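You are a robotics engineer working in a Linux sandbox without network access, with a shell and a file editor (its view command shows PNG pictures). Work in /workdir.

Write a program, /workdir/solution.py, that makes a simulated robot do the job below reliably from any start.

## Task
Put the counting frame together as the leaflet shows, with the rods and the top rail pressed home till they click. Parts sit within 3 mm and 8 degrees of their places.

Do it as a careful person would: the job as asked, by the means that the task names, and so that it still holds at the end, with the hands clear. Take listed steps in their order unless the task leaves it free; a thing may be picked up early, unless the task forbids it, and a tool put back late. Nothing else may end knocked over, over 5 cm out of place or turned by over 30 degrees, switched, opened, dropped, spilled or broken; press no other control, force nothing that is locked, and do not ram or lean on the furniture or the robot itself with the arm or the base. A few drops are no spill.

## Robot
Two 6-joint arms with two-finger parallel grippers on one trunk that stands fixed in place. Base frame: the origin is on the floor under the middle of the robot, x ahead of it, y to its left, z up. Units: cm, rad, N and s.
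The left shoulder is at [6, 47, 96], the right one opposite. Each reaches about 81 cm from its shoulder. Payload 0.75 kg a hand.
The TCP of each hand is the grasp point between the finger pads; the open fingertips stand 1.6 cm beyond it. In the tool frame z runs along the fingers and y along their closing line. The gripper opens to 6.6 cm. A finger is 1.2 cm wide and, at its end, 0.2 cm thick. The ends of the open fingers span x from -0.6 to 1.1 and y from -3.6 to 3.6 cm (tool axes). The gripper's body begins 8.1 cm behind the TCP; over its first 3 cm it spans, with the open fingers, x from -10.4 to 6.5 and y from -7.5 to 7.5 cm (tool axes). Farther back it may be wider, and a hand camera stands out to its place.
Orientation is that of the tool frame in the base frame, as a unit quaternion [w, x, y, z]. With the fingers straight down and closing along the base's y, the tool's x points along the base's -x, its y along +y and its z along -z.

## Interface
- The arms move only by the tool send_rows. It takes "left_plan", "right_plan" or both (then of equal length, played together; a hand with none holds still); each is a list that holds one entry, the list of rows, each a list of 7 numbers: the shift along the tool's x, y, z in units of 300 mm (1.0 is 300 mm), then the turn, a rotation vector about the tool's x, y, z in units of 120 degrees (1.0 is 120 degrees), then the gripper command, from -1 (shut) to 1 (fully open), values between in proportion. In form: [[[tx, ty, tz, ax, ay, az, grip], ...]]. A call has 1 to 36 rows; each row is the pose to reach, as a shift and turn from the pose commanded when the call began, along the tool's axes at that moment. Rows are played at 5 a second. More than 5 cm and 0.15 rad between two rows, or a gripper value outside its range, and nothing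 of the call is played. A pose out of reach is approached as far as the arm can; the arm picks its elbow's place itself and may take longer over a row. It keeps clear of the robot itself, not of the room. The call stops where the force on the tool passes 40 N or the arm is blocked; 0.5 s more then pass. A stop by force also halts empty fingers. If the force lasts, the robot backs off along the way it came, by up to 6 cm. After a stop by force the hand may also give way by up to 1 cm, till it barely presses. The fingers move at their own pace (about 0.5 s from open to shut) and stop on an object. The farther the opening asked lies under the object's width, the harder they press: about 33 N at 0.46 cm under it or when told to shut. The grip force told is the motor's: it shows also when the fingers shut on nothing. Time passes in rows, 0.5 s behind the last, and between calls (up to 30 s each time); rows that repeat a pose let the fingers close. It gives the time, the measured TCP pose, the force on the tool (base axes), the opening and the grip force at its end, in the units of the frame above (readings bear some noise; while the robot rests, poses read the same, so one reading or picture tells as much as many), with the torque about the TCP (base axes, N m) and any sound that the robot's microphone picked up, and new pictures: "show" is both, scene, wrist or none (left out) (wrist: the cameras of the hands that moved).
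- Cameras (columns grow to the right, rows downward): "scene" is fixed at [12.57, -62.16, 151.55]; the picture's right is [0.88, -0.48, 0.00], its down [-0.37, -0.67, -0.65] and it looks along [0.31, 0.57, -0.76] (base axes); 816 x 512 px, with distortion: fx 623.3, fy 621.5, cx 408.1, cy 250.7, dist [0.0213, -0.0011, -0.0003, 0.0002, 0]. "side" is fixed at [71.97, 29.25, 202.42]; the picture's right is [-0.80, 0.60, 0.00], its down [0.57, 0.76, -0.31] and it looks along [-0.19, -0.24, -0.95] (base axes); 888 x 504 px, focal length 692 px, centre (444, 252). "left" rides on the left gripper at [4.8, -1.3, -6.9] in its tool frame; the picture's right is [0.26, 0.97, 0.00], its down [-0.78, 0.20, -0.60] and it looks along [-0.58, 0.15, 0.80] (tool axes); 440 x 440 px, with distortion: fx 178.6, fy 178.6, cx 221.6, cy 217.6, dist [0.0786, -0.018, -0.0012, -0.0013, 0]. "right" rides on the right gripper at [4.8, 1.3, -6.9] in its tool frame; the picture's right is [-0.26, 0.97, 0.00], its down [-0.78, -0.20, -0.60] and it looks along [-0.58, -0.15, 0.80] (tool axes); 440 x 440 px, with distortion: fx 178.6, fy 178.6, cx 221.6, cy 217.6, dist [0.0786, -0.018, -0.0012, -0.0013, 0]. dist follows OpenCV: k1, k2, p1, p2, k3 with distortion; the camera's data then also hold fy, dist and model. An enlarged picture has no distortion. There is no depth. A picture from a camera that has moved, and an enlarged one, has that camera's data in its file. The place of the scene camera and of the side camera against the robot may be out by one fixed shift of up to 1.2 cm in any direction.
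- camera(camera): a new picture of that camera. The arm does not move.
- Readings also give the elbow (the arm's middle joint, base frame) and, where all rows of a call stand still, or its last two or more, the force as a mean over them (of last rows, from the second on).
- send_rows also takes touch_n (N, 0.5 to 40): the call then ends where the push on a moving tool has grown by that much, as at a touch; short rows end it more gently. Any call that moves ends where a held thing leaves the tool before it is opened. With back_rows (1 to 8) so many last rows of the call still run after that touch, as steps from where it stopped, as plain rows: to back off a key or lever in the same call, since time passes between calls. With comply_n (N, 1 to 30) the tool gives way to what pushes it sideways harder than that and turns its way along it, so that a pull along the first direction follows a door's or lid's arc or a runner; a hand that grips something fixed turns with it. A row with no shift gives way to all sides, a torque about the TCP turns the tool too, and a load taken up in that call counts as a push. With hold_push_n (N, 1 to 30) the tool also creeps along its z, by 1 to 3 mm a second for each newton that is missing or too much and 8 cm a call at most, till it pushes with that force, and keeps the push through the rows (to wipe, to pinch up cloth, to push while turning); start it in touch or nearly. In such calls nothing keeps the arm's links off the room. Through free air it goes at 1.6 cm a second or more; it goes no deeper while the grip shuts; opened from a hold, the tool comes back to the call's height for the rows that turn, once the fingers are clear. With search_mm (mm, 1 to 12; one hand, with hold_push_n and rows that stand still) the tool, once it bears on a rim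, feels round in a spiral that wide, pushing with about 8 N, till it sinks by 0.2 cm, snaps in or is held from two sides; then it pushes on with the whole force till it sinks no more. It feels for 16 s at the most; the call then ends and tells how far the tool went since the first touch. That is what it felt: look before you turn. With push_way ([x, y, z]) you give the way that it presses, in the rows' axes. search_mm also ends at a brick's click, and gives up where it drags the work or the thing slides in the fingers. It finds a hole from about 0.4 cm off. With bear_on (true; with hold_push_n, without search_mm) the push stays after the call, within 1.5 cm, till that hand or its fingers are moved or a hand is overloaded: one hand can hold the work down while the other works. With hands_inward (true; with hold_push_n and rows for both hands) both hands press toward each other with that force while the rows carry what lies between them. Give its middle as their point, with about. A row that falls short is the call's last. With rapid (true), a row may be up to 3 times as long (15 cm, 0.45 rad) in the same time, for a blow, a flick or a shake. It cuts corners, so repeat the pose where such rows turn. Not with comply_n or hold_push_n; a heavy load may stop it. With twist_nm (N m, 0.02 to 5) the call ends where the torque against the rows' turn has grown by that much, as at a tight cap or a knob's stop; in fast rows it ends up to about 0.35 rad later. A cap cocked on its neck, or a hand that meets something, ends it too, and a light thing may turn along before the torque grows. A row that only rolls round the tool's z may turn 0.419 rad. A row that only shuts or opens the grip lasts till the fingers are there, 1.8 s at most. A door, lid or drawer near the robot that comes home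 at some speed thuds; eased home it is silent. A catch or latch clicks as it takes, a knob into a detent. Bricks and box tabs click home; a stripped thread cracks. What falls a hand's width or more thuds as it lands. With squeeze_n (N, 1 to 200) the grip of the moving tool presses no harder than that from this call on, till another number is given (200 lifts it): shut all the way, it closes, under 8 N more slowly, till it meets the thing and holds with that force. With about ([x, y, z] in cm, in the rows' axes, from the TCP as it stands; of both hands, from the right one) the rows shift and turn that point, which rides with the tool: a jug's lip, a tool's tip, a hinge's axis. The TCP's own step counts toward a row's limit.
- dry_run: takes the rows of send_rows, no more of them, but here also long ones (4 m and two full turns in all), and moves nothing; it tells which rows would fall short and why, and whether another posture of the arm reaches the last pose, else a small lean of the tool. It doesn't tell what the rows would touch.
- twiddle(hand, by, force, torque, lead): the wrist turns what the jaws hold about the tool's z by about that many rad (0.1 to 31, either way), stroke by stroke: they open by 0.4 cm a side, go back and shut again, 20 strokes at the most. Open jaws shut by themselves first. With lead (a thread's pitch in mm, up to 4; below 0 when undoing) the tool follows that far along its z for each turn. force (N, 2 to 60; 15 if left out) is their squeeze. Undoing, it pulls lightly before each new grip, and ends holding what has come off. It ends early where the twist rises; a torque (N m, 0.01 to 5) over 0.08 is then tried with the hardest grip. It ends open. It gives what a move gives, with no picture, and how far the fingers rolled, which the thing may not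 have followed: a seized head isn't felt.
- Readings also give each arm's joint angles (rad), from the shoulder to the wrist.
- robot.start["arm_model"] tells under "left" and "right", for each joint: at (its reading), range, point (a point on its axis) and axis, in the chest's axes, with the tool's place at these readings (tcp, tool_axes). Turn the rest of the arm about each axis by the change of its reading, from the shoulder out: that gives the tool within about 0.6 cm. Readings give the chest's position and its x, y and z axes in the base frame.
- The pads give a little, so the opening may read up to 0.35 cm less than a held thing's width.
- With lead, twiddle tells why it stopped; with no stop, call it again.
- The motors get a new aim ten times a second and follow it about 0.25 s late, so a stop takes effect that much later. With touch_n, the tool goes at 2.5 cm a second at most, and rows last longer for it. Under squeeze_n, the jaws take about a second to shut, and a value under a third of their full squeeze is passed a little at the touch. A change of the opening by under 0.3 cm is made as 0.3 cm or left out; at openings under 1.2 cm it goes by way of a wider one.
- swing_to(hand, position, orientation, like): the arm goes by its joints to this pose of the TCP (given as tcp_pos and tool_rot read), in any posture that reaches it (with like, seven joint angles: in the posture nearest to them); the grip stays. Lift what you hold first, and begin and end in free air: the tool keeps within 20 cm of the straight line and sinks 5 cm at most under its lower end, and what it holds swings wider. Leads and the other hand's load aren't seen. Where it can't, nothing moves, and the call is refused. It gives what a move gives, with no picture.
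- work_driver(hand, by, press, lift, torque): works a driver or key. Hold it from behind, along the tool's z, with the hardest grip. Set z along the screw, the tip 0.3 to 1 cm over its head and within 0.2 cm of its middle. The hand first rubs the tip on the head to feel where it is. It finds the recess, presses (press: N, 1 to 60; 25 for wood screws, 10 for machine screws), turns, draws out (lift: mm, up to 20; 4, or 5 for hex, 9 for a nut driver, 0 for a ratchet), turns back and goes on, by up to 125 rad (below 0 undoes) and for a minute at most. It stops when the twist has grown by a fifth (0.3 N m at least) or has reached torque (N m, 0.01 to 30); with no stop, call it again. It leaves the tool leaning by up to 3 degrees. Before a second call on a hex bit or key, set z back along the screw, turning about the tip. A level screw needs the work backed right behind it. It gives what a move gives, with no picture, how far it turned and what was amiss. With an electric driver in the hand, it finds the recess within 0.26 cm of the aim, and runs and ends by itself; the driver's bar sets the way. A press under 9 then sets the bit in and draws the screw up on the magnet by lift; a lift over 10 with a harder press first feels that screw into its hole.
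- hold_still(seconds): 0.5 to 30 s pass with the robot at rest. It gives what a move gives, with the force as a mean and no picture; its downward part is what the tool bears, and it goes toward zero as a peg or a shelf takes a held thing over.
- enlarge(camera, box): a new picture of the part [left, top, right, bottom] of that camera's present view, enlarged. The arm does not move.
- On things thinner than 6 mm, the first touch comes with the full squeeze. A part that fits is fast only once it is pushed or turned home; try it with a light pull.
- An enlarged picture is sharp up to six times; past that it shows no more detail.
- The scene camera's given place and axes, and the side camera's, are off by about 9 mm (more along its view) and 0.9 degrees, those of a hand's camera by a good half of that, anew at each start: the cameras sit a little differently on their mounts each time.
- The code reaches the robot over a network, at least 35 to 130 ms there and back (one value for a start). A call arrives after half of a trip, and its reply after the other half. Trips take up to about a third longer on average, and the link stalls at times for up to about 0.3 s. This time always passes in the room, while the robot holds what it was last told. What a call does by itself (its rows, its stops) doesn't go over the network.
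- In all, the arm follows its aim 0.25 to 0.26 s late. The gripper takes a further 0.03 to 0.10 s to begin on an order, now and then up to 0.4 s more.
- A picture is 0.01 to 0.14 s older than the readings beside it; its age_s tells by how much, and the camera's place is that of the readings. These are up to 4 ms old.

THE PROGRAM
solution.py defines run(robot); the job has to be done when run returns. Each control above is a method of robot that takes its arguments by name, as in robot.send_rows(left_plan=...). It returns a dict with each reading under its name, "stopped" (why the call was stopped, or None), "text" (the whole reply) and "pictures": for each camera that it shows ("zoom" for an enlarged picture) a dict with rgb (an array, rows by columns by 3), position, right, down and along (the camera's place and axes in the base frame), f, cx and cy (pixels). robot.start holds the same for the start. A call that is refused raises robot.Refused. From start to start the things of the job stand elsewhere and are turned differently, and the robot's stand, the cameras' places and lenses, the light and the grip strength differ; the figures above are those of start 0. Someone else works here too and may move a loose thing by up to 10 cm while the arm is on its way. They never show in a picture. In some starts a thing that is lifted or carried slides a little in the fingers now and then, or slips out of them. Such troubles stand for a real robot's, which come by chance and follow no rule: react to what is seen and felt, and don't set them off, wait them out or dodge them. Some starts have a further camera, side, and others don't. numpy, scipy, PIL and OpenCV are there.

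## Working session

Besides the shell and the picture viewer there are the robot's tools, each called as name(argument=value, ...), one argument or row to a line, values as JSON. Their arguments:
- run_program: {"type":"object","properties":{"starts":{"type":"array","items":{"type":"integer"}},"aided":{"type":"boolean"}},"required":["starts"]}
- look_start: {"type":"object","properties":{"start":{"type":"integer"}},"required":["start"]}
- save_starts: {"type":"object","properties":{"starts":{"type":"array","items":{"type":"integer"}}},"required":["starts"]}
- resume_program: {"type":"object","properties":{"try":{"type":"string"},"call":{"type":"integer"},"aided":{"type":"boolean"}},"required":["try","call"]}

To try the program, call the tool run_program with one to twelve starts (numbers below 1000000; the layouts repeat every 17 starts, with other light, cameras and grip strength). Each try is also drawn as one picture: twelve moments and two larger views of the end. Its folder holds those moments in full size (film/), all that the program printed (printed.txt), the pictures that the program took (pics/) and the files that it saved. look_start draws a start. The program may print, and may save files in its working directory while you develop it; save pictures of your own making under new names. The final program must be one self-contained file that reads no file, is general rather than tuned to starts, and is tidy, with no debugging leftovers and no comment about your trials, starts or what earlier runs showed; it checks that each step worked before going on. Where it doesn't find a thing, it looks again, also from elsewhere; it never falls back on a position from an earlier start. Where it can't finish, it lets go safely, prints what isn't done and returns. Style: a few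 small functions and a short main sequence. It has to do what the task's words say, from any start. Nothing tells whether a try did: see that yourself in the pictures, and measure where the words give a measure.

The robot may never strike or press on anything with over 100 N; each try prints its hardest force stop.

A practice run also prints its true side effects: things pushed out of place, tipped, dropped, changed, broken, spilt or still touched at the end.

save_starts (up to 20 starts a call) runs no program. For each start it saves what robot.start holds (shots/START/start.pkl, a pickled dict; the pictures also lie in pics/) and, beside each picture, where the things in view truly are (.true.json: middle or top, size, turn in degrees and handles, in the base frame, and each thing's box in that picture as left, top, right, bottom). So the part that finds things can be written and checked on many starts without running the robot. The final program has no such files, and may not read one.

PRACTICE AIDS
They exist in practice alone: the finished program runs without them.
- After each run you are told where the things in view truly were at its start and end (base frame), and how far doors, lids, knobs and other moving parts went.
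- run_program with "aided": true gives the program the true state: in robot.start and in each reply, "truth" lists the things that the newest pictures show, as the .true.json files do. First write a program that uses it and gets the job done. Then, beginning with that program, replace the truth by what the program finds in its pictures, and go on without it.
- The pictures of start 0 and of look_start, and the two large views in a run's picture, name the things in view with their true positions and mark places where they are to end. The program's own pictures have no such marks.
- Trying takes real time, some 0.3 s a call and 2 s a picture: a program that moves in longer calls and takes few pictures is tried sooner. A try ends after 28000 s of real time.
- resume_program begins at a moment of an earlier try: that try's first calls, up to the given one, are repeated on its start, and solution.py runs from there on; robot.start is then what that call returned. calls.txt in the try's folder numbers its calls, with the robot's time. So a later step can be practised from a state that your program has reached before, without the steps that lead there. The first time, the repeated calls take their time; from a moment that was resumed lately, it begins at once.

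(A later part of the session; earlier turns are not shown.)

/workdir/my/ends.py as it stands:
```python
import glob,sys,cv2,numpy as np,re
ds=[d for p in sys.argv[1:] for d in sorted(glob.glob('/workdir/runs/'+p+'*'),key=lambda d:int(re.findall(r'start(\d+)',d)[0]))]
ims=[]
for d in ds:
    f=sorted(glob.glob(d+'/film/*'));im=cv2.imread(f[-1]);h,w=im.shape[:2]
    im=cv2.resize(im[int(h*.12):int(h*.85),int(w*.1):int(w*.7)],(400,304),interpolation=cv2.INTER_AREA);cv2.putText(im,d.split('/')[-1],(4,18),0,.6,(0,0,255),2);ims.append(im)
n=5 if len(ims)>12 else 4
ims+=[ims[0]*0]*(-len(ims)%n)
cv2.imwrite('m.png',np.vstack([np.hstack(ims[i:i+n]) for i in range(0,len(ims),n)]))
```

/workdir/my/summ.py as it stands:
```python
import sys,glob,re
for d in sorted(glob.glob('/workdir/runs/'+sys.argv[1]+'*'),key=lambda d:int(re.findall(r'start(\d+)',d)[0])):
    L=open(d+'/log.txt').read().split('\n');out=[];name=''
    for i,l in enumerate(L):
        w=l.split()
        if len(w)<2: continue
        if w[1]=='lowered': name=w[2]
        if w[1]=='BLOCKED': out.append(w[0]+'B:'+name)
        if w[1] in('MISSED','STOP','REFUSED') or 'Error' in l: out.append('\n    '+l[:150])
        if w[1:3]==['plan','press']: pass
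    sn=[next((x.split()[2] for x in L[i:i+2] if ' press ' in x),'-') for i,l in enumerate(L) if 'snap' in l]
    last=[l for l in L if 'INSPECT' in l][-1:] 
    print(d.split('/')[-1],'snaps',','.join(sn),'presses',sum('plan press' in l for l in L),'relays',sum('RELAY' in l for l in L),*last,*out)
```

run_program(
  starts=[119,120,121,122,123,124,125,126,127,128,129,130],
)

```text
start 119: the program ran to its end; ended at 1411 s after 883 calls; force stops 0; side effects: none; picture: runs/024_start119/film.png
truly, at the start (base frame, cm): counting frame stand middle [57.3, -9.2, 81.6], turned -93.0 degrees; yellow counting bead middle [44.4, 18.6, 73.9], turned -119.0 degrees; yellow counting bead middle [45.3, -37.6, 73.9], turned 52.0 degrees; yellow counting bead middle [67.2, 17.1, 73.9], turned -35.0 degrees; yellow counting bead middle [48.3, 10.8, 73.9], turned 10.0 degrees; red counting bead middle [37.8, 17.2, 73.9], turned -117.0 degrees; yellow counting bead middle [37.3, -36.8, 73.9], turned 148.0 degrees; yellow counting bead middle [50.9, 20.0, 73.9], turned 98.0 degrees; yellow counting bead middle [35.1, 1.2, 73.9], turned -91.0 degrees; green counting bead middle [47.7, -19.9, 73.9], turned -71.0 degrees; red counting bead middle [46.4, -30.2, 73.9], turned 177.0 degrees; yellow counting bead middle [34.2, -10.0, 73.9], turned 30.0 degrees; yellow counting bead middle [41.2, 7.5, 73.9], turned 64.0 degrees; yellow counting bead middle [56.1, -24.1, 73.9], turned 21.0 degrees; yellow counting bead middle [39.2, -25.3, 73.9], turned 156.0 degrees; red counting bead middle [58.4, 11.2, 73.9], turned 111.0 degrees
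truly, at the end (base frame, cm): counting frame stand middle [57.2, -9.1, 81.6], turned -93.0 degrees; yellow counting bead middle [57.3, -9.1, 80.1], turned 159.0 degrees; yellow counting bead middle [57.0, -13.2, 76.3], turned 132.0 degrees; yellow counting bead middle [57.0, -13.2, 82.0], turned -80.0 degrees; yellow counting bead middle [57.5, -4.8, 82.0], turned -13.0 degrees; red counting bead middle [57.2, -9.0, 86.7], turned -118.0 degrees; yellow counting bead middle [57.4, -4.9, 76.3], turned -162.0 degrees; yellow counting bead middle [57.0, -13.2, 80.1], turned 46.0 degrees; yellow counting bead middle [57.3, -9.0, 78.2], turned -100.0 degrees; green counting bead middle [57.3, -9.1, 82.0], turned -79.0 degrees; red counting bead middle [57.4, -4.8, 86.7], turned -131.0 degrees; yellow counting bead middle [57.4, -4.9, 78.2], turned 60.0 degrees; yellow counting bead middle [57.0, -13.3, 78.2], turned 89.0 degrees; yellow counting bead middle [57.4, -4.9, 80.1], turned -17.0 degrees; yellow counting bead middle [57.2, -9.1, 76.3], turned 174.0 degrees; red counting bead middle [57.0, -13.2, 86.7], turned 156.0 degrees

start 120: the program ran to its end; ended at 1045 s after 691 calls; force stops 0; side effects: none; picture: runs/024_start120/film.png
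truly, at the start (base frame, cm): counting frame stand middle [49.4, -5.9, 81.6], turned -86.0 degrees; yellow counting bead middle [37.1, 25.4, 73.9], turned 15.0 degrees; yellow counting bead middle [33.0, -25.3, 73.9], turned 111.0 degrees; yellow counting bead middle [64.3, 19.4, 73.9], turned 50.0 degrees; yellow counting bead middle [29.6, 10.2, 73.9], turned -60.0 degrees; red counting bead middle [39.7, 16.7, 73.9], turned -24.0 degrees; yellow counting bead middle [32.6, -18.4, 73.9], turned -11.0 degrees; yellow counting bead middle [29.5, 19.8, 73.9], turned 155.0 degrees; yellow counting bead middle [38.6, 10.2, 73.9], turned -6.0 degrees; green counting bead middle [37.3, -31.6, 73.9], turned 174.0 degrees; red counting bead middle [29.3, -32.2, 73.9], turned 132.0 degrees; yellow counting bead middle [50.4, 27.1, 73.9], turned -31.0 degrees; yellow counting bead middle [57.6, 19.4, 73.9], turned -169.0 degrees; yellow counting bead middle [50.1, -36.8, 73.9], turned 9.0 degrees; yellow counting bead middle [43.4, -20.7, 73.9], turned 15.0 degrees; red counting bead middle [51.1, 11.6, 73.9], turned 0.0 degrees
truly, at the end (base frame, cm): counting frame stand middle [49.4, -5.9, 81.6], turned -86.0 degrees; yellow counting bead middle [49.4, -5.8, 80.1], turned 17.0 degrees; yellow counting bead middle [49.2, -1.7, 76.3], turned 135.0 degrees; yellow counting bead middle [49.7, -10.1, 82.0], turned 29.0 degrees; yellow counting bead middle [49.1, -1.7, 78.2], turned -85.0 degrees; red counting bead middle [49.1, -1.6, 86.7], turned -83.0 degrees; yellow counting bead middle [49.4, -5.8, 76.3], turned -20.0 degrees; yellow counting bead middle [49.1, -1.7, 80.1], turned 161.0 degrees; yellow counting bead middle [49.5, -5.8, 78.2], turned -30.0 degrees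; green counting bead middle [49.4, -5.8, 82.0], turned -144.0 degrees; red counting bead middle [49.8, -10.1, 86.7], turned 110.0 degrees; yellow counting bead middle [49.8, -10.0, 80.1], turned -69.0 degrees; yellow counting bead middle [49.2, -1.7, 82.0], turned 164.0 degrees; yellow counting bead middle [49.8, -10.0, 78.2], turned 156.0 degrees; yellow counting bead middle [49.8, -10.0, 76.3], turned 67.0 degrees; red counting bead middle [49.4, -5.8, 86.7], turned -36.0 degrees

start 121: the program ran to its end; ended at 1259 s after 759 calls; force stops 0; side effects: none; picture: runs/024_start121/film.png
truly, at the start (base frame, cm): counting frame stand middle [51.6, -4.9, 81.6], turned -100.0 degrees; yellow counting bead middle [53.4, 26.2, 73.9], turned -57.0 degrees; yellow counting bead middle [41.6, -25.5, 73.9], turned 0.0 degrees; yellow counting bead middle [44.1, 22.9, 73.9], turned -23.0 degrees; yellow counting bead middle [57.1, 16.6, 73.9], turned 127.0 degrees; red counting bead middle [48.3, 10.1, 73.9], turned -86.0 degrees; yellow counting bead middle [52.8, -36.4, 73.9], turned 131.0 degrees; yellow counting bead middle [37.1, 21.2, 73.9], turned -145.0 degrees; yellow counting bead middle [39.1, 11.9, 73.9], turned -14.0 degrees; green counting bead middle [34.1, -27.8, 73.9], turned -145.0 degrees; red counting bead middle [40.3, -15.6, 73.9], turned 64.0 degrees; yellow counting bead middle [50.3, 16.5, 73.9], turned -9.0 degrees; yellow counting bead middle [30.1, 15.9, 73.9], turned 0.0 degrees; yellow counting bead middle [59.8, -32.7, 73.9], turned -173.0 degrees; yellow counting bead middle [35.7, -36.5, 73.9], turned 166.0 degrees; red counting bead middle [57.2, 9.9, 73.9], turned -96.0 degrees
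truly, at the end (base frame, cm): counting frame stand middle [51.6, -4.9, 81.6], turned -100.0 degrees; yellow counting bead middle [50.9, -9.1, 80.1], turned -52.0 degrees; yellow counting bead middle [51.5, -4.9, 76.3], turned 43.0 degrees; yellow counting bead middle [51.5, -4.8, 80.1], turned -97.0 degrees; yellow counting bead middle [50.8, -9.1, 82.0], turned 152.0 degrees; red counting bead middle [51.5, -4.9, 86.7], turned -53.0 degrees; yellow counting bead middle [52.3, -0.7, 78.2], turned -112.0 degrees; yellow counting bead middle [52.2, -0.8, 80.1], turned 140.0 degrees; yellow counting bead middle [50.9, -9.0, 78.2], turned -12.0 degrees; green counting bead middle [51.6, -4.9, 82.0], turned -122.0 degrees; red counting bead middle [52.2, -0.7, 86.7], turned 95.0 degrees; yellow counting bead middle [52.3, -0.8, 82.0], turned -82.0 degrees; yellow counting bead middle [51.5, -4.9, 78.2], turned -42.0 degrees; yellow counting bead middle [50.8, -9.0, 76.3], turned -93.0 degrees; yellow counting bead middle [52.3, -0.7, 76.3], turned -106.0 degrees; red counting bead middle [50.8, -9.0, 86.7], turned -127.0 degrees

start 122: the program ran to its end; ended at 1381 s after 842 calls; force stops 0; side effects: none; picture: runs/024_start122/film.png
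truly, at the start (base frame, cm): counting frame stand middle [57.0, -9.3, 81.6], turned -85.0 degrees; yellow counting bead middle [54.5, 6.4, 73.9], turned -58.0 degrees; yellow counting bead middle [36.8, -35.5, 73.9], turned 107.0 degrees; yellow counting bead middle [38.7, 8.7, 73.9], turned -124.0 degrees; yellow counting bead middle [45.2, 6.9, 73.9], turned 40.0 degrees; red counting bead middle [54.6, 13.3, 73.9], turned -9.0 degrees; yellow counting bead middle [52.1, -31.5, 73.9], turned -89.0 degrees; yellow counting bead middle [65.1, 18.7, 73.9], turned -31.0 degrees; yellow counting bead middle [38.3, 18.2, 73.9], turned -169.0 degrees; green counting bead middle [61.5, -41.6, 73.9], turned -28.0 degrees; red counting bead middle [45.0, -32.5, 73.9], turned -136.0 degrees; yellow counting bead middle [55.0, 20.4, 73.9], turned -153.0 degrees; yellow counting bead middle [47.5, 19.4, 73.9], turned -169.0 degrees; yellow counting bead middle [37.4, -21.5, 73.9], turned 99.0 degrees; yellow counting bead middle [45.7, -23.6, 73.9], turned 116.0 degrees; red counting bead middle [61.0, 9.6, 73.9], turned -160.0 degrees
truly, at the end (base frame, cm): counting frame stand middle [57.5, -9.7, 81.6], turned -89.0 degrees; yellow counting bead middle [57.5, -5.6, 82.0], turned -85.0 degrees; yellow counting bead middle [57.5, -5.6, 76.3], turned 101.0 degrees; yellow counting bead middle [57.5, -9.8, 78.2], turned -125.0 degrees; yellow counting bead middle [57.6, -14.0, 78.2], turned 58.0 degrees; red counting bead middle [57.5, -9.8, 86.7], turned -12.0 degrees; yellow counting bead middle [57.4, -5.6, 78.2], turned -80.0 degrees; yellow counting bead middle [57.6, -14.0, 82.0], turned -57.0 degrees; yellow counting bead middle [57.5, -5.6, 80.1], turned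 180.0 degrees; green counting bead middle [57.5, -9.8, 82.0], turned 42.0 degrees; red counting bead middle [57.5, -5.6, 86.7], turned -125.0 degrees; yellow counting bead middle [57.6, -14.0, 80.1], turned 179.0 degrees; yellow counting bead middle [57.5, -9.8, 80.1], turned 130.0 degrees; yellow counting bead middle [57.5, -9.8, 76.3], turned 88.0 degrees; yellow counting bead middle [57.6, -13.9, 76.3], turned 168.0 degrees; red counting bead middle [57.5, -13.9, 86.7], turned -144.0 degrees

start 123: the program ran to its end; ended at 1028 s after 692 calls; force stops 0; side effects: none; picture: runs/024_start123/film.png
truly, at the start (base frame, cm): counting frame stand middle [48.7, -16.2, 81.6], turned -88.0 degrees; yellow counting bead middle [26.4, 8.6, 73.9], turned 69.0 degrees; yellow counting bead middle [24.7, -19.2, 73.9], turned -51.0 degrees; yellow counting bead middle [45.2, 0.9, 73.9], turned 2.0 degrees; yellow counting bead middle [28.2, 1.8, 73.9], turned -62.0 degrees; red counting bead middle [36.1, 12.1, 73.9], turned -162.0 degrees; yellow counting bead middle [35.3, -38.5, 73.9], turned -178.0 degrees; yellow counting bead middle [43.7, 13.3, 73.9], turned -104.0 degrees; yellow counting bead middle [52.3, 15.6, 73.9], turned -122.0 degrees; green counting bead middle [34.7, -44.8, 73.9], turned -42.0 degrees; red counting bead middle [30.1, -26.3, 73.9], turned -99.0 degrees; yellow counting bead middle [51.0, 6.2, 73.9], turned -161.0 degrees; yellow counting bead middle [29.6, 16.6, 73.9], turned 41.0 degrees; yellow counting bead middle [42.5, -32.3, 73.9], turned -84.0 degrees; yellow counting bead middle [36.3, -29.1, 73.9], turned 102.0 degrees; red counting bead middle [36.9, 0.9, 73.9], turned 8.0 degrees
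truly, at the end (base frame, cm): counting frame stand middle [48.6, -16.2, 81.6], turned -87.0 degrees; yellow counting bead middle [48.8, -20.4, 78.2], turned 50.0 degrees; yellow counting bead middle [48.6, -16.2, 76.3], turned -170.0 degrees; yellow counting bead middle [48.4, -12.0, 80.1], turned 44.0 degrees; yellow counting bead middle [48.6, -16.3, 78.2], turned -90.0 degrees; red counting bead middle [48.8, -20.5, 86.7], turned -150.0 degrees; yellow counting bead middle [48.5, -12.1, 76.3], turned -91.0 degrees; yellow counting bead middle [48.4, -12.0, 82.0], turned -111.0 degrees; yellow counting bead middle [48.8, -20.5, 82.0], turned -36.0 degrees; green counting bead middle [48.6, -16.3, 82.0], turned 58.0 degrees; red counting bead middle [48.3, -12.1, 86.7], turned -116.0 degrees; yellow counting bead middle [48.7, -20.5, 80.1], turned -124.0 degrees; yellow counting bead middle [48.7, -16.2, 80.1], turned 22.0 degrees; yellow counting bead middle [48.4, -12.0, 78.2], turned -56.0 degrees; yellow counting bead middle [48.8, -20.4, 76.3], turned 179.0 degrees; red counting bead middle [48.5, -16.3, 86.7], turned -20.0 degrees

start 124: the program ran to its end; ended at 1321 s after 810 calls; force stops 0; side effects: none; picture: runs/024_start124/film.png
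truly, at the start (base frame, cm): counting frame stand middle [57.6, -6.2, 81.6], turned -77.0 degrees; yellow counting bead middle [46.3, 3.0, 73.9], turned -1.0 degrees; yellow counting bead middle [52.7, -33.7, 73.9], turned -43.0 degrees; yellow counting bead middle [59.7, 11.2, 73.9], turned 85.0 degrees; yellow counting bead middle [56.1, 18.7, 73.9], turned -68.0 degrees; red counting bead middle [49.2, 25.2, 73.9], turned 18.0 degrees; yellow counting bead middle [43.4, -23.9, 73.9], turned -28.0 degrees; yellow counting bead middle [40.3, 25.8, 73.9], turned 124.0 degrees; yellow counting bead middle [47.3, 9.1, 73.9], turned 74.0 degrees; green counting bead middle [49.6, -23.7, 73.9], turned 76.0 degrees; red counting bead middle [36.9, -31.9, 73.9], turned -134.0 degrees; yellow counting bead middle [63.8, 23.0, 73.9], turned 155.0 degrees; yellow counting bead middle [37.7, 8.9, 73.9], turned -5.0 degrees; yellow counting bead middle [44.1, -31.7, 73.9], turned 66.0 degrees; yellow counting bead middle [36.7, -20.4, 73.9], turned -71.0 degrees; red counting bead middle [40.6, 14.7, 73.9], turned 103.0 degrees
truly, at the end (base frame, cm): counting frame stand middle [57.6, -6.1, 81.6], turned -77.0 degrees; yellow counting bead middle [58.5, -10.2, 78.2], turned 44.0 degrees; yellow counting bead middle [56.6, -2.0, 78.2], turned 43.0 degrees; yellow counting bead middle [56.7, -2.0, 82.0], turned 79.0 degrees; yellow counting bead middle [58.5, -10.3, 80.1], turned -92.0 degrees; red counting bead middle [49.2, 25.2, 73.9], turned 18.0 degrees; yellow counting bead middle [58.5, -10.2, 76.3], turned 16.0 degrees; yellow counting bead middle [56.7, -2.0, 80.1], turned 134.0 degrees; yellow counting bead middle [57.6, -6.1, 80.1], turned 81.0 degrees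; green counting bead middle [57.6, -6.1, 82.0], turned 85.0 degrees; red counting bead middle [36.9, -31.9, 73.9], turned -134.0 degrees; yellow counting bead middle [63.8, 23.0, 73.9], turned 155.0 degrees; yellow counting bead middle [57.6, -6.1, 78.2], turned -16.0 degrees; yellow counting bead middle [57.6, -6.1, 76.3], turned 129.0 degrees; yellow counting bead middle [56.7, -2.0, 76.3], turned -91.0 degrees; red counting bead middle [40.6, 14.7, 73.9], turned 103.0 degrees
Trying again: no yellow bead can be found
Trying again: no yellow bead can be found
Trying again: no yellow bead can be found
Trying again: no yellow bead can be found
Trying again: no yellow bead can be found
Trying again: no yellow bead can be found
Trying again: no yellow bead can be found
Trying again: no yellow bead can be found
Not done: yellow bead, beam, red bead, red bead, red bead, rail

start 125: the program ran to its end; ended at 1112 s after 706 calls; force stops 0; side effects: none; picture: runs/024_start125/film.png
truly, at the start (base frame, cm): counting frame stand middle [54.4, -0.1, 81.6], turned -83.0 degrees; yellow counting bead middle [41.7, 27.9, 73.9], turned 74.0 degrees; yellow counting bead middle [49.2, -21.1, 73.9], turned 65.0 degrees; yellow counting bead middle [51.8, 30.5, 73.9], turned 116.0 degrees; yellow counting bead middle [39.9, 19.6, 73.9], turned -134.0 degrees; red counting bead middle [69.9, 24.2, 73.9], turned -17.0 degrees; yellow counting bead middle [49.9, -30.4, 73.9], turned -98.0 degrees; yellow counting bead middle [33.1, 30.4, 73.9], turned 140.0 degrees; yellow counting bead middle [37.7, 12.8, 73.9], turned -40.0 degrees; green counting bead middle [31.7, -23.7, 73.9], turned 119.0 degrees; red counting bead middle [41.8, -31.0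, 73.9], turned -137.0 degrees; yellow counting bead middle [58.4, 29.5, 73.9], turned 101.0 degrees; yellow counting bead middle [32.1, 22.2, 73.9], turned -120.0 degrees; yellow counting bead middle [40.5, -18.5, 73.9], turned 160.0 degrees; yellow counting bead middle [34.6, -17.0, 73.9], turned 100.0 degrees; red counting bead middle [52.2, 15.4, 73.9], turned 77.0 degrees
truly, at the end (base frame, cm): counting frame stand middle [54.4, -0.2, 81.6], turned -84.0 degrees; yellow counting bead middle [53.9, 4.0, 78.2], turned 53.0 degrees; yellow counting bead middle [54.9, -4.3, 82.0], turned 91.0 degrees; yellow counting bead middle [54.4, -0.2, 80.1], turned 117.0 degrees; yellow counting bead middle [54.4, -0.2, 78.2], turned -176.0 degrees; red counting bead middle [54.9, -4.3, 86.7], turned -48.0 degrees; yellow counting bead middle [54.8, -4.3, 80.1], turned 30.0 degrees; yellow counting bead middle [53.9, 4.0, 76.3], turned 167.0 degrees; yellow counting bead middle [53.9, 4.0, 80.1], turned -32.0 degrees; green counting bead middle [54.4, -0.2, 82.0], turned 161.0 degrees; red counting bead middle [54.4, -0.2, 86.7], turned -49.0 degrees; yellow counting bead middle [54.0, 4.0, 82.0], turned 30.0 degrees; yellow counting bead middle [54.3, -0.2, 76.3], turned -113.0 degrees; yellow counting bead middle [54.8, -4.3, 78.2], turned -123.0 degrees; yellow counting bead middle [54.9, -4.3, 76.3], turned -171.0 degrees; red counting bead middle [53.9, 4.0, 86.7], turned 28.0 degrees

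start 126: the program ran to its end; ended at 1131 s after 728 calls; force stops 0; side effects: none; picture: runs/024_start126/film.png
truly, at the start (base frame, cm): counting frame stand middle [53.5, -4.9, 81.6], turned -92.0 degrees; yellow counting bead middle [34.2, -2.8, 73.9], turned 26.0 degrees; yellow counting bead middle [40.6, -34.4, 73.9], turned -163.0 degrees; yellow counting bead middle [53.3, 10.6, 73.9], turned -13.0 degrees; yellow counting bead middle [41.2, 17.1, 73.9], turned -5.0 degrees; red counting bead middle [66.6, 12.3, 73.9], turned 84.0 degrees; yellow counting bead middle [47.7, -30.3, 73.9], turned 75.0 degrees; yellow counting bead middle [35.0, 23.2, 73.9], turned 117.0 degrees; yellow counting bead middle [40.0, 10.6, 73.9], turned 85.0 degrees; green counting bead middle [38.7, -41.2, 73.9], turned 115.0 degrees; red counting bead middle [53.9, -41.2, 73.9], turned -97.0 degrees; yellow counting bead middle [41.2, 4.7, 73.9], turned -58.0 degrees; yellow counting bead middle [33.2, 10.5, 73.9], turned 129.0 degrees; yellow counting bead middle [47.4, -23.9, 73.9], turned -2.0 degrees; yellow counting bead middle [31.6, -35.4, 73.9], turned 38.0 degrees; red counting bead middle [58.9, 18.9, 73.9], turned 160.0 degrees
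truly, at the end (base frame, cm): counting frame stand middle [53.4, -4.9, 81.6], turned -92.0 degrees; yellow counting bead middle [53.5, -4.9, 78.2], turned 1.0 degrees; yellow counting bead middle [53.5, -4.9, 76.3], turned -100.0 degrees; yellow counting bead middle [53.3, -9.2, 82.0], turned -44.0 degrees; yellow counting bead middle [53.6, -0.7, 82.0], turned -24.0 degrees; red counting bead middle [53.3, -9.1, 86.7], turned 44.0 degrees; yellow counting bead middle [53.3, -9.1, 76.3], turned 99.0 degrees; yellow counting bead middle [53.3, -9.1, 80.1], turned 77.0 degrees; yellow counting bead middle [53.5, -4.9, 80.1], turned 85.0 degrees; green counting bead middle [53.5, -4.9, 82.0], turned -161.0 degrees; red counting bead middle [53.5, -0.7, 86.7], turned -1.0 degrees; yellow counting bead middle [53.3, -9.1, 78.2], turned -54.0 degrees; yellow counting bead middle [53.6, -0.7, 80.1], turned 105.0 degrees; yellow counting bead middle [53.6, -0.8, 78.2], turned -11.0 degrees; yellow counting bead middle [53.6, -0.8, 76.3], turned 96.0 degrees; red counting bead middle [53.5, -4.9, 86.7], turned 88.0 degrees

start 127: the program ran to its end; ended at 1310 s after 777 calls; force stops 0; side effects: none; picture: runs/024_start127/film.png
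truly, at the start (base frame, cm): counting frame stand middle [45.1, -3.0, 81.6], turned -91.0 degrees; yellow counting bead middle [47.0, 13.1, 73.9], turned -12.0 degrees; yellow counting bead middle [31.4, -13.4, 73.9], turned 69.0 degrees; yellow counting bead middle [37.5, 18.1, 73.9], turned -174.0 degrees; yellow counting bead middle [56.5, 24.0, 73.9], turned 78.0 degrees; red counting bead middle [36.9, 25.3, 73.9], turned -153.0 degrees; yellow counting bead middle [38.1, -26.9, 73.9], turned 56.0 degrees; yellow counting bead middle [23.0, 10.4, 73.9], turned -11.0 degrees; yellow counting bead middle [30.2, 18.1, 73.9], turned 124.0 degrees; green counting bead middle [29.1, -26.8, 73.9], turned -1.0 degrees; red counting bead middle [22.7, -17.4, 73.9], turned 140.0 degrees; yellow counting bead middle [29.2, 8.7, 73.9], turned 170.0 degrees; yellow counting bead middle [23.6, 19.3, 73.9], turned -74.0 degrees; yellow counting bead middle [44.5, -36.3, 73.9], turned -83.0 degrees; yellow counting bead middle [23.4, -27.8, 73.9], turned 10.0 degrees; red counting bead middle [25.2, 26.4, 73.9], turned -94.0 degrees
truly, at the end (base frame, cm): counting frame stand middle [45.4, -3.2, 81.6], turned -93.0 degrees; yellow counting bead middle [45.7, 1.0, 82.0], turned -79.0 degrees; yellow counting bead middle [45.4, -3.2, 76.3], turned 42.0 degrees; yellow counting bead middle [45.2, -7.5, 80.1], turned 152.0 degrees; yellow counting bead middle [45.1, -7.4, 82.0], turned 57.0 degrees; red counting bead middle [45.2, -7.4, 86.7], turned -161.0 degrees; yellow counting bead middle [45.7, 1.0, 76.3], turned 96.0 degrees; yellow counting bead middle [45.2, -7.4, 76.3], turned -55.0 degrees; yellow counting bead middle [45.4, -3.2, 80.1], turned 153.0 degrees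; green counting bead middle [45.4, -3.2, 82.0], turned -27.0 degrees; red counting bead middle [45.6, 1.0, 86.7], turned 81.0 degrees; yellow counting bead middle [45.7, 1.0, 78.2], turned 160.0 degrees; yellow counting bead middle [45.7, 1.0, 80.1], turned -21.0 degrees; yellow counting bead middle [45.4, -3.3, 78.2], turned 36.0 degrees; yellow counting bead middle [45.1, -7.4, 78.2], turned -131.0 degrees; red counting bead middle [45.4, -3.2, 86.7], turned -37.0 degrees
Trying again: the right arm stopped: stopped in row 4 (right hand): the held thing left the tool; the commanded pose is now the measured one

start 128: the program ran to its end; ended at 1218 s after 745 calls; force stops 0; side effects: none; picture: runs/024_start128/film.png
truly, at the start (base frame, cm): counting frame stand middle [46.8, -9.1, 81.6], turned -93.0 degrees; yellow counting bead middle [43.0, 5.4, 73.9], turned -31.0 degrees; yellow counting bead middle [27.8, -34.6, 73.9], turned 89.0 degrees; yellow counting bead middle [31.4, 20.1, 73.9], turned 115.0 degrees; yellow counting bead middle [59.4, 13.5, 73.9], turned -54.0 degrees; red counting bead middle [39.5, 18.9, 73.9], turned -25.0 degrees; yellow counting bead middle [43.1, -28.5, 73.9], turned 49.0 degrees; yellow counting bead middle [28.2, 13.0, 73.9], turned -168.0 degrees; yellow counting bead middle [48.8, 18.8, 73.9], turned -165.0 degrees; green counting bead middle [35.0, -38.4, 73.9], turned -125.0 degrees; red counting bead middle [45.2, -37.7, 73.9], turned 171.0 degrees; yellow counting bead middle [35.2, 8.0, 73.9], turned 36.0 degrees; yellow counting bead middle [34.9, -2.8, 73.9], turned -136.0 degrees; yellow counting bead middle [27.7, -24.1, 73.9], turned -155.0 degrees; yellow counting bead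 middle [27.5, -42.2, 73.9], turned -171.0 degrees; red counting bead middle [51.4, 7.4, 73.9], turned 70.0 degrees
truly, at the end (base frame, cm): counting frame stand middle [46.5, -9.1, 81.6], turned -91.0 degrees; yellow counting bead middle [46.6, -4.9, 82.0], turned -88.0 degrees; yellow counting bead middle [46.5, -9.1, 76.3], turned 60.0 degrees; yellow counting bead middle [46.5, -9.2, 80.1], turned 127.0 degrees; yellow counting bead middle [46.4, -13.3, 82.0], turned -63.0 degrees; red counting bead middle [46.4, -9.1, 86.7], turned -71.0 degrees; yellow counting bead middle [46.6, -5.0, 78.2], turned 110.0 degrees; yellow counting bead middle [46.6, -5.0, 80.1], turned 173.0 degrees; yellow counting bead middle [46.4, -13.3, 80.1], turned 89.0 degrees; green counting bead middle [46.5, -9.1, 82.0], turned -53.0 degrees; red counting bead middle [46.5, -4.9, 86.7], turned -132.0 degrees; yellow counting bead middle [46.4, -13.3, 78.2], turned 40.0 degrees; yellow counting bead middle [46.5, -9.1, 78.2], turned -155.0 degrees; yellow counting bead middle [46.4, -13.3, 76.3], turned -166.0 degrees; yellow counting bead middle [46.6, -4.9, 76.3], turned -25.0 degrees; red counting bead middle [46.4, -13.3, 86.7], turned 47.0 degrees
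Trying again: the bead isn't where it was

start 129: the program ran to its end; ended at 1239 s after 806 calls; force stops 0; side effects: none; picture: runs/024_start129/film.png
truly, at the start (base frame, cm): counting frame stand middle [48.5, -15.8, 81.6], turned -92.0 degrees; yellow counting bead middle [50.3, 14.3, 73.9], turned -46.0 degrees; yellow counting bead middle [29.9, -29.9, 73.9], turned 133.0 degrees; yellow counting bead middle [49.9, -1.8, 73.9], turned 11.0 degrees; yellow counting bead middle [42.5, 15.4, 73.9], turned -131.0 degrees; red counting bead middle [56.4, 9.7, 73.9], turned 174.0 degrees; yellow counting bead middle [39.9, -39.2, 73.9], turned 38.0 degrees; yellow counting bead middle [35.7, 8.0, 73.9], turned -158.0 degrees; yellow counting bead middle [28.2, -2.3, 73.9], turned 178.0 degrees; green counting bead middle [50.4, -46.2, 73.9], turned -16.0 degrees; red counting bead middle [39.6, -32.7, 73.9], turned -4.0 degrees; yellow counting bead middle [49.0, 7.9, 73.9], turned 104.0 degrees; yellow counting bead middle [35.8, 0.0, 73.9], turned 107.0 degrees; yellow counting bead middle [42.9, -47.1, 73.9], turned -97.0 degrees; yellow counting bead middle [31.5, -45.7, 73.9], turned 59.0 degrees; red counting bead middle [43.0, 0.9, 73.9], turned -12.0 degrees
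truly, at the end (base frame, cm): counting frame stand middle [48.9, -16.1, 81.6], turned -95.0 degrees; yellow counting bead middle [49.2, -11.9, 82.0], turned -111.0 degrees; yellow counting bead middle [48.9, -16.0, 76.3], turned 114.0 degrees; yellow counting bead middle [48.5, -20.2, 82.0], turned -49.0 degrees; yellow counting bead middle [48.5, -20.2, 80.1], turned -154.0 degrees; red counting bead middle [48.6, -20.3, 86.7], turned 139.0 degrees; yellow counting bead middle [48.5, -20.2, 76.3], turned 13.0 degrees; yellow counting bead middle [49.3, -11.9, 80.1], turned -104.0 degrees; yellow counting bead middle [48.9, -16.1, 78.2], turned 148.0 degrees; green counting bead middle [48.9, -16.1, 82.0], turned 84.0 degrees; red counting bead middle [49.3, -11.9, 86.7], turned 7.0 degrees; yellow counting bead middle [48.9, -16.1, 80.1], turned 119.0 degrees; yellow counting bead middle [48.5, -20.3, 78.2], turned 98.0 degrees; yellow counting bead middle [49.3, -11.9, 78.2], turned 15.0 degrees; yellow counting bead middle [49.2, -11.9, 76.3], turned 165.0 degrees; red counting bead middle [48.9, -16.1, 86.7], turned 2.0 degrees
Trying again: the bead isn't where it was

start 130: the program ran to its end; ended at 1136 s after 739 calls; force stops 0; side effects: none; picture: runs/024_start130/film.png
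truly, at the start (base frame, cm): counting frame stand middle [48.0, -2.1, 81.6], turned -86.0 degrees; yellow counting bead middle [46.8, 23.7, 73.9], turned 99.0 degrees; yellow counting bead middle [30.6, -32.9, 73.9], turned -32.0 degrees; yellow counting bead middle [50.6, 14.2, 73.9], turned -69.0 degrees; yellow counting bead middle [34.4, 15.5, 73.9], turned -158.0 degrees; red counting bead middle [27.6, 12.2, 73.9], turned -105.0 degrees; yellow counting bead middle [38.8, -35.4, 73.9], turned -46.0 degrees; yellow counting bead middle [37.3, 27.0, 73.9], turned -31.0 degrees; yellow counting bead middle [30.7, 5.8, 73.9], turned 12.0 degrees; green counting bead middle [28.0, -24.7, 73.9], turned 28.0 degrees; red counting bead middle [38.9, -28.1, 73.9], turned 73.0 degrees; yellow counting bead middle [42.6, 15.9, 73.9], turned 52.0 degrees; yellow counting bead middle [27.0, 21.2, 73.9], turned 83.0 degrees; yellow counting bead middle [37.5, -17.7, 73.9], turned 136.0 degrees; yellow counting bead middle [49.8, -18.0, 73.9], turned 100.0 degrees; red counting bead middle [64.4, 19.3, 73.9], turned -51.0 degrees
truly, at the end (base frame, cm): counting frame stand middle [47.9, -2.1, 81.6], turned -86.0 degrees; yellow counting bead middle [47.9, -2.1, 80.1], turned 62.0 degrees; yellow counting bead middle [47.7, 2.0, 76.3], turned 75.0 degrees; yellow counting bead middle [47.6, 2.1, 82.0], turned -87.0 degrees; yellow counting bead middle [47.6, 2.1, 80.1], turned 154.0 degrees; red counting bead middle [48.0, -2.2, 86.7], turned -131.0 degrees; yellow counting bead middle [48.0, -2.2, 76.3], turned 42.0 degrees; yellow counting bead middle [48.2, -6.3, 78.2], turned 8.0 degrees; yellow counting bead middle [47.7, 2.0, 78.2], turned 5.0 degrees;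 green counting bead middle [48.0, -2.1, 82.0], turned 9.0 degrees; red counting bead middle [47.6, 2.0, 86.7], turned 86.0 degrees; yellow counting bead middle [48.2, -6.3, 80.1], turned 45.0 degrees; yellow counting bead middle [47.9, -2.1, 78.2], turned 121.0 degrees; yellow counting bead middle [48.2, -6.4, 76.3], turned 149.0 degrees; yellow counting bead middle [48.3, -6.4, 82.0], turned 124.0 degrees; red counting bead middle [48.2, -6.3, 86.7], turned -93.0 degrees
Trying again: the bead isn't where it was
```

```bash
cd /workdir/my; python summ.py 024 | cut -c1-170; grep -E "FOUND beads" ../runs/024_start124/log.txt; grep -n -B6 -A30 "STOP" ../runs/024_start127/log.txt | cut -c1-150 | head -60; python ends.py 024
```

```text
024_start119 snaps 30,26,22,14 presses 4 relays 7 [882] INSPECT rail 0.85 [-0.02  0.   -0.01 -0.   -0.23  0.  ] v235 [103]B:rod [667]B:beam [681]B:beam [688]B:beam
024_start120 snaps 18,22,26,18 presses 4 relays 0 [690] INSPECT rail 0.85 [-0.01  0.01 -0.05  0.    0.13 -0.  ] v198
024_start121 snaps 14,30,14,10 presses 4 relays 3 [758] INSPECT rail 0.85 [-0.02  0.01 -0.03 -0.   -0.24 -0.  ] v211 [51]B:rod
024_start122 snaps 22,26,10,10 presses 4 relays 7 [841] INSPECT rail 0.84 [ 0.01  0.03 -0.03  0.    0.15 -0.  ] v219
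024_start123 snaps 18,30,22,22 presses 4 relays 1 [691] INSPECT rail 0.84 [ 0.01 -0.01 -0.02  0.    0.19 -0.  ] v201
024_start124 snaps 22,26,30 presses 3 relays 1 [807] INSPECT bead 0.24 [ 0.   -0.    0.05  0.    0.    0.  ] v190 [144]B:rod 
    [541] MISSED no yellow bead can be found 
    [579] MISSED no yellow bead can be found 
    [617] MISSED no yellow bead can be found 
    [655] MISSED no yellow bead can be found 
    [693] MISSED no yellow bead can be found 
    [731] MISSED no yellow bead can be found 
    [769] MISSED no yellow bead can be found 
    [807] MISSED no yellow bead can be found
024_start125 snaps 34,22,22,18 presses 4 relays 0 [705] INSPECT rail 0.88 [ 0.01 -0.01 -0.01 -0.    0.41 -0.  ] v198
024_start126 snaps 14,22,10,10 presses 4 relays 3 [727] INSPECT rail 0.89 [-0.    0.   -0.04  0.   -0.13  0.  ] v207
024_start127 snaps 26,22,30,14 presses 4 relays 2 [776] INSPECT rail 0.85 [-0.03 -0.01 -0.01 -0.   -0.45 -0.  ] v209 
    [538] STOP stopped in row 4 (right hand): the held thing left the tool; the commanded pose is now the measured one 
    [538] MISSED the right arm stopped: stopped in row 4 (right hand): the held thing left the tool; the commanded pose is now the measured one
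024_start128 snaps 18,14,6,18 presses 4 relays 1 [744] INSPECT rail 0.75 [ 0.02  0.01 -0.01  0.    0.08  0.  ] v210 
    [274] MISSED the bead isn't where it was
024_start129 snaps 18,22,30,6 presses 4 relays 5 [805] INSPECT rail 0.9 [ 0.    0.01 -0.01 -0.   -0.07 -0.  ] v223 
    [232] MISSED the bead isn't where it was
024_start130 snaps 14,18,18,14 presses 4 relays 0 [738] INSPECT rail 0.83 [ 0.01 -0.   -0.01 -0.    0.11  0.  ] v207 
    [310] MISSED the bead isn't where it was [703]B:rail
[32] FOUND beads r0.47 g0.51 y0.35 y0.36 y0.34 y0.37 y0.34 r0.53 y0.36 y0.36 y0.27 r0.46 y0.27 y0.33 y0.23 y0.14 y0.07
[32] FOUND beads r0.47 y0.36 g0.52 y0.37 y0.36 y0.38 y0.37 y0.36 r0.55 y0.38 y0.27 r0.46 y0.34 y0.26 y0.22 y0.16 y0.08
[32] FOUND beads r0.47 g0.52 y0.36 y0.36 y0.36 y0.38 y0.36 y0.35 r0.55 y0.38 y0.27 r0.46 y0.34 y0.26 y0.22 y0.16 y0.08
[573] FOUND beads r0.46 r0.46 y0.21 r0.49 y0.14 y0.02 g0.01 g0.04 y0.02 g0.02 y0.01
[611] FOUND beads r0.45 r0.53 y0.23 r0.50 y0.18 y0.02 g0.03 g0.03 g0.02 y0.01
[649] FOUND beads r0.47 r0.49 y0.22 r0.52 y0.17 y0.02 g0.04 y0.02 g0.02 y0.02 g0.03 y0.01 y0.10
[687] FOUND beads r0.45 r0.48 y0.22 r0.51 y0.12 y0.02 g0.02 g0.04 g0.04 y0.02 y0.01
[725] FOUND beads r0.45 r0.53 r0.50 y0.21 y0.17 y0.03 g0.02 g0.03 y0.01 g0.02
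[763] FOUND beads r0.47 r0.49 y0.23 r0.52 y0.16 y0.02 g0.02 g0.04 g0.02 y0.02 g0.04 y0.01 y0.10
[801] FOUND beads r0.47 r0.49 y0.22 r0.51 y0.14 y0.02 g0.05 g0.04 y0.01 g0.02
389-[528] PLAN beam None 0.18
390-[528] RELAY [38.27 -7.95 72.67] right [36.33 -4.   72.67]
391-[532] sight beam 0.89 [-0.21 -0.25  0.11] v151
392-[533] come_down [ 0.16 -0.01  0.11]
393-[534] sight beam 0.85 [0.02 0.02 0.05] v152
394-[535] at grasp [-0.01 -0.28 -0.09  0.01  0.   -0.  ]
395:[538] STOP stopped in row 4 (right hand): the held thing left the tool; the commanded pose is now the measured one
396-[538] MISSED the right arm stopped: stopped in row 4 (right hand): the held thing left the tool; the commanded pose is now the measured one
397-[572]    try stand [46.02 -2.91] 0.35 [46.17 -3.02 72.67]
398-[572]    try stand [ 57.33 -20.67] 0.1 [ 59.23 -20.85  72.67]
399-[572]    try stand [45.67 -3.  ] 0.35 [46.17 -3.02 72.67]
400-[572]    try stand [ 36.   -49.33] 0.1 [ 36.54 -50.54  72.67]
401-[572]    try stand [ 37.   -52.33] 0.1 [ 38.37 -52.95  72.67]
402-[572]    try stand [ 42. -47.] 0.12 [ 42.54 -48.41  72.67]
403-[572]    try stand [ 47.33 -52.  ] 0.1 [ 46.25 -51.97  72.67]
404-[572]    try stand [ 46.33 -48.  ] 0.13 [ 47.07 -50.34  72.67]
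405-[572]    try stand [22. -4.] 0.12 [21.4  -5.48 72.67]
406-[572]    try stand [27.   -4.33] 0.09 [27.29 -5.75 72.67]
407-[572]    try stand [ 51.67 -63.  ] 0.1 [ 51.54 -64.01  72.67]
408-[572]    try stand [49.33  5.  ] 0.08 [50.81  5.02 72.67]
409-[572]    try stand [45.33 -9.33] 0.08 [46.94 -9.6  72.67]
410-[572]    try stand [ 45.67 -58.  ] 0.13 [ 45.27 -55.77  72.67]
411-[572]    try stand [ 66.33 -42.  ] 0.1 [ 69.06 -43.45  72.67]
412-[572]    try stand [69.67 -1.  ] 0.06 [70.33 -1.86 72.67]
413-[572]    try stand [ 45.33 -13.33] 0.07 [ 46.41 -13.7   72.67]
414-[572] FOUND stand 0.35
415-[572]    try holder [ 46.58 -22.16] 0.54 [ 46.75 -22.25  72.67]
416-[572] FOUND holder 0.54 [ 46.75 -22.25  72.67]
417-[572]    try beam [38.   -8.33] 0.52 [38.03 -8.41 72.67]
418-[572] FOUND beam 0.52 [38.03 -8.41 72.67]
419-[572]    try rail [24.34 -4.45] 0.49 [24.36 -4.43 72.67]
420-[572] FOUND rail 0.49 [24.36 -4.43 72.67]
421-[572] FOUND beads r0.49 r0.54 r0.59 y0.15 y0.03 y0.05 y0.05 y0.03 y0.04 y0.10 g0.04 y0.01 y0.06
422-[572] FOUND rod 0.02
423-[572] FOUND rod 0.03
424-[572] FOUND rod 0.02
425-[572] survey 22 72.67 [46.17 -3.02 72.67]
```

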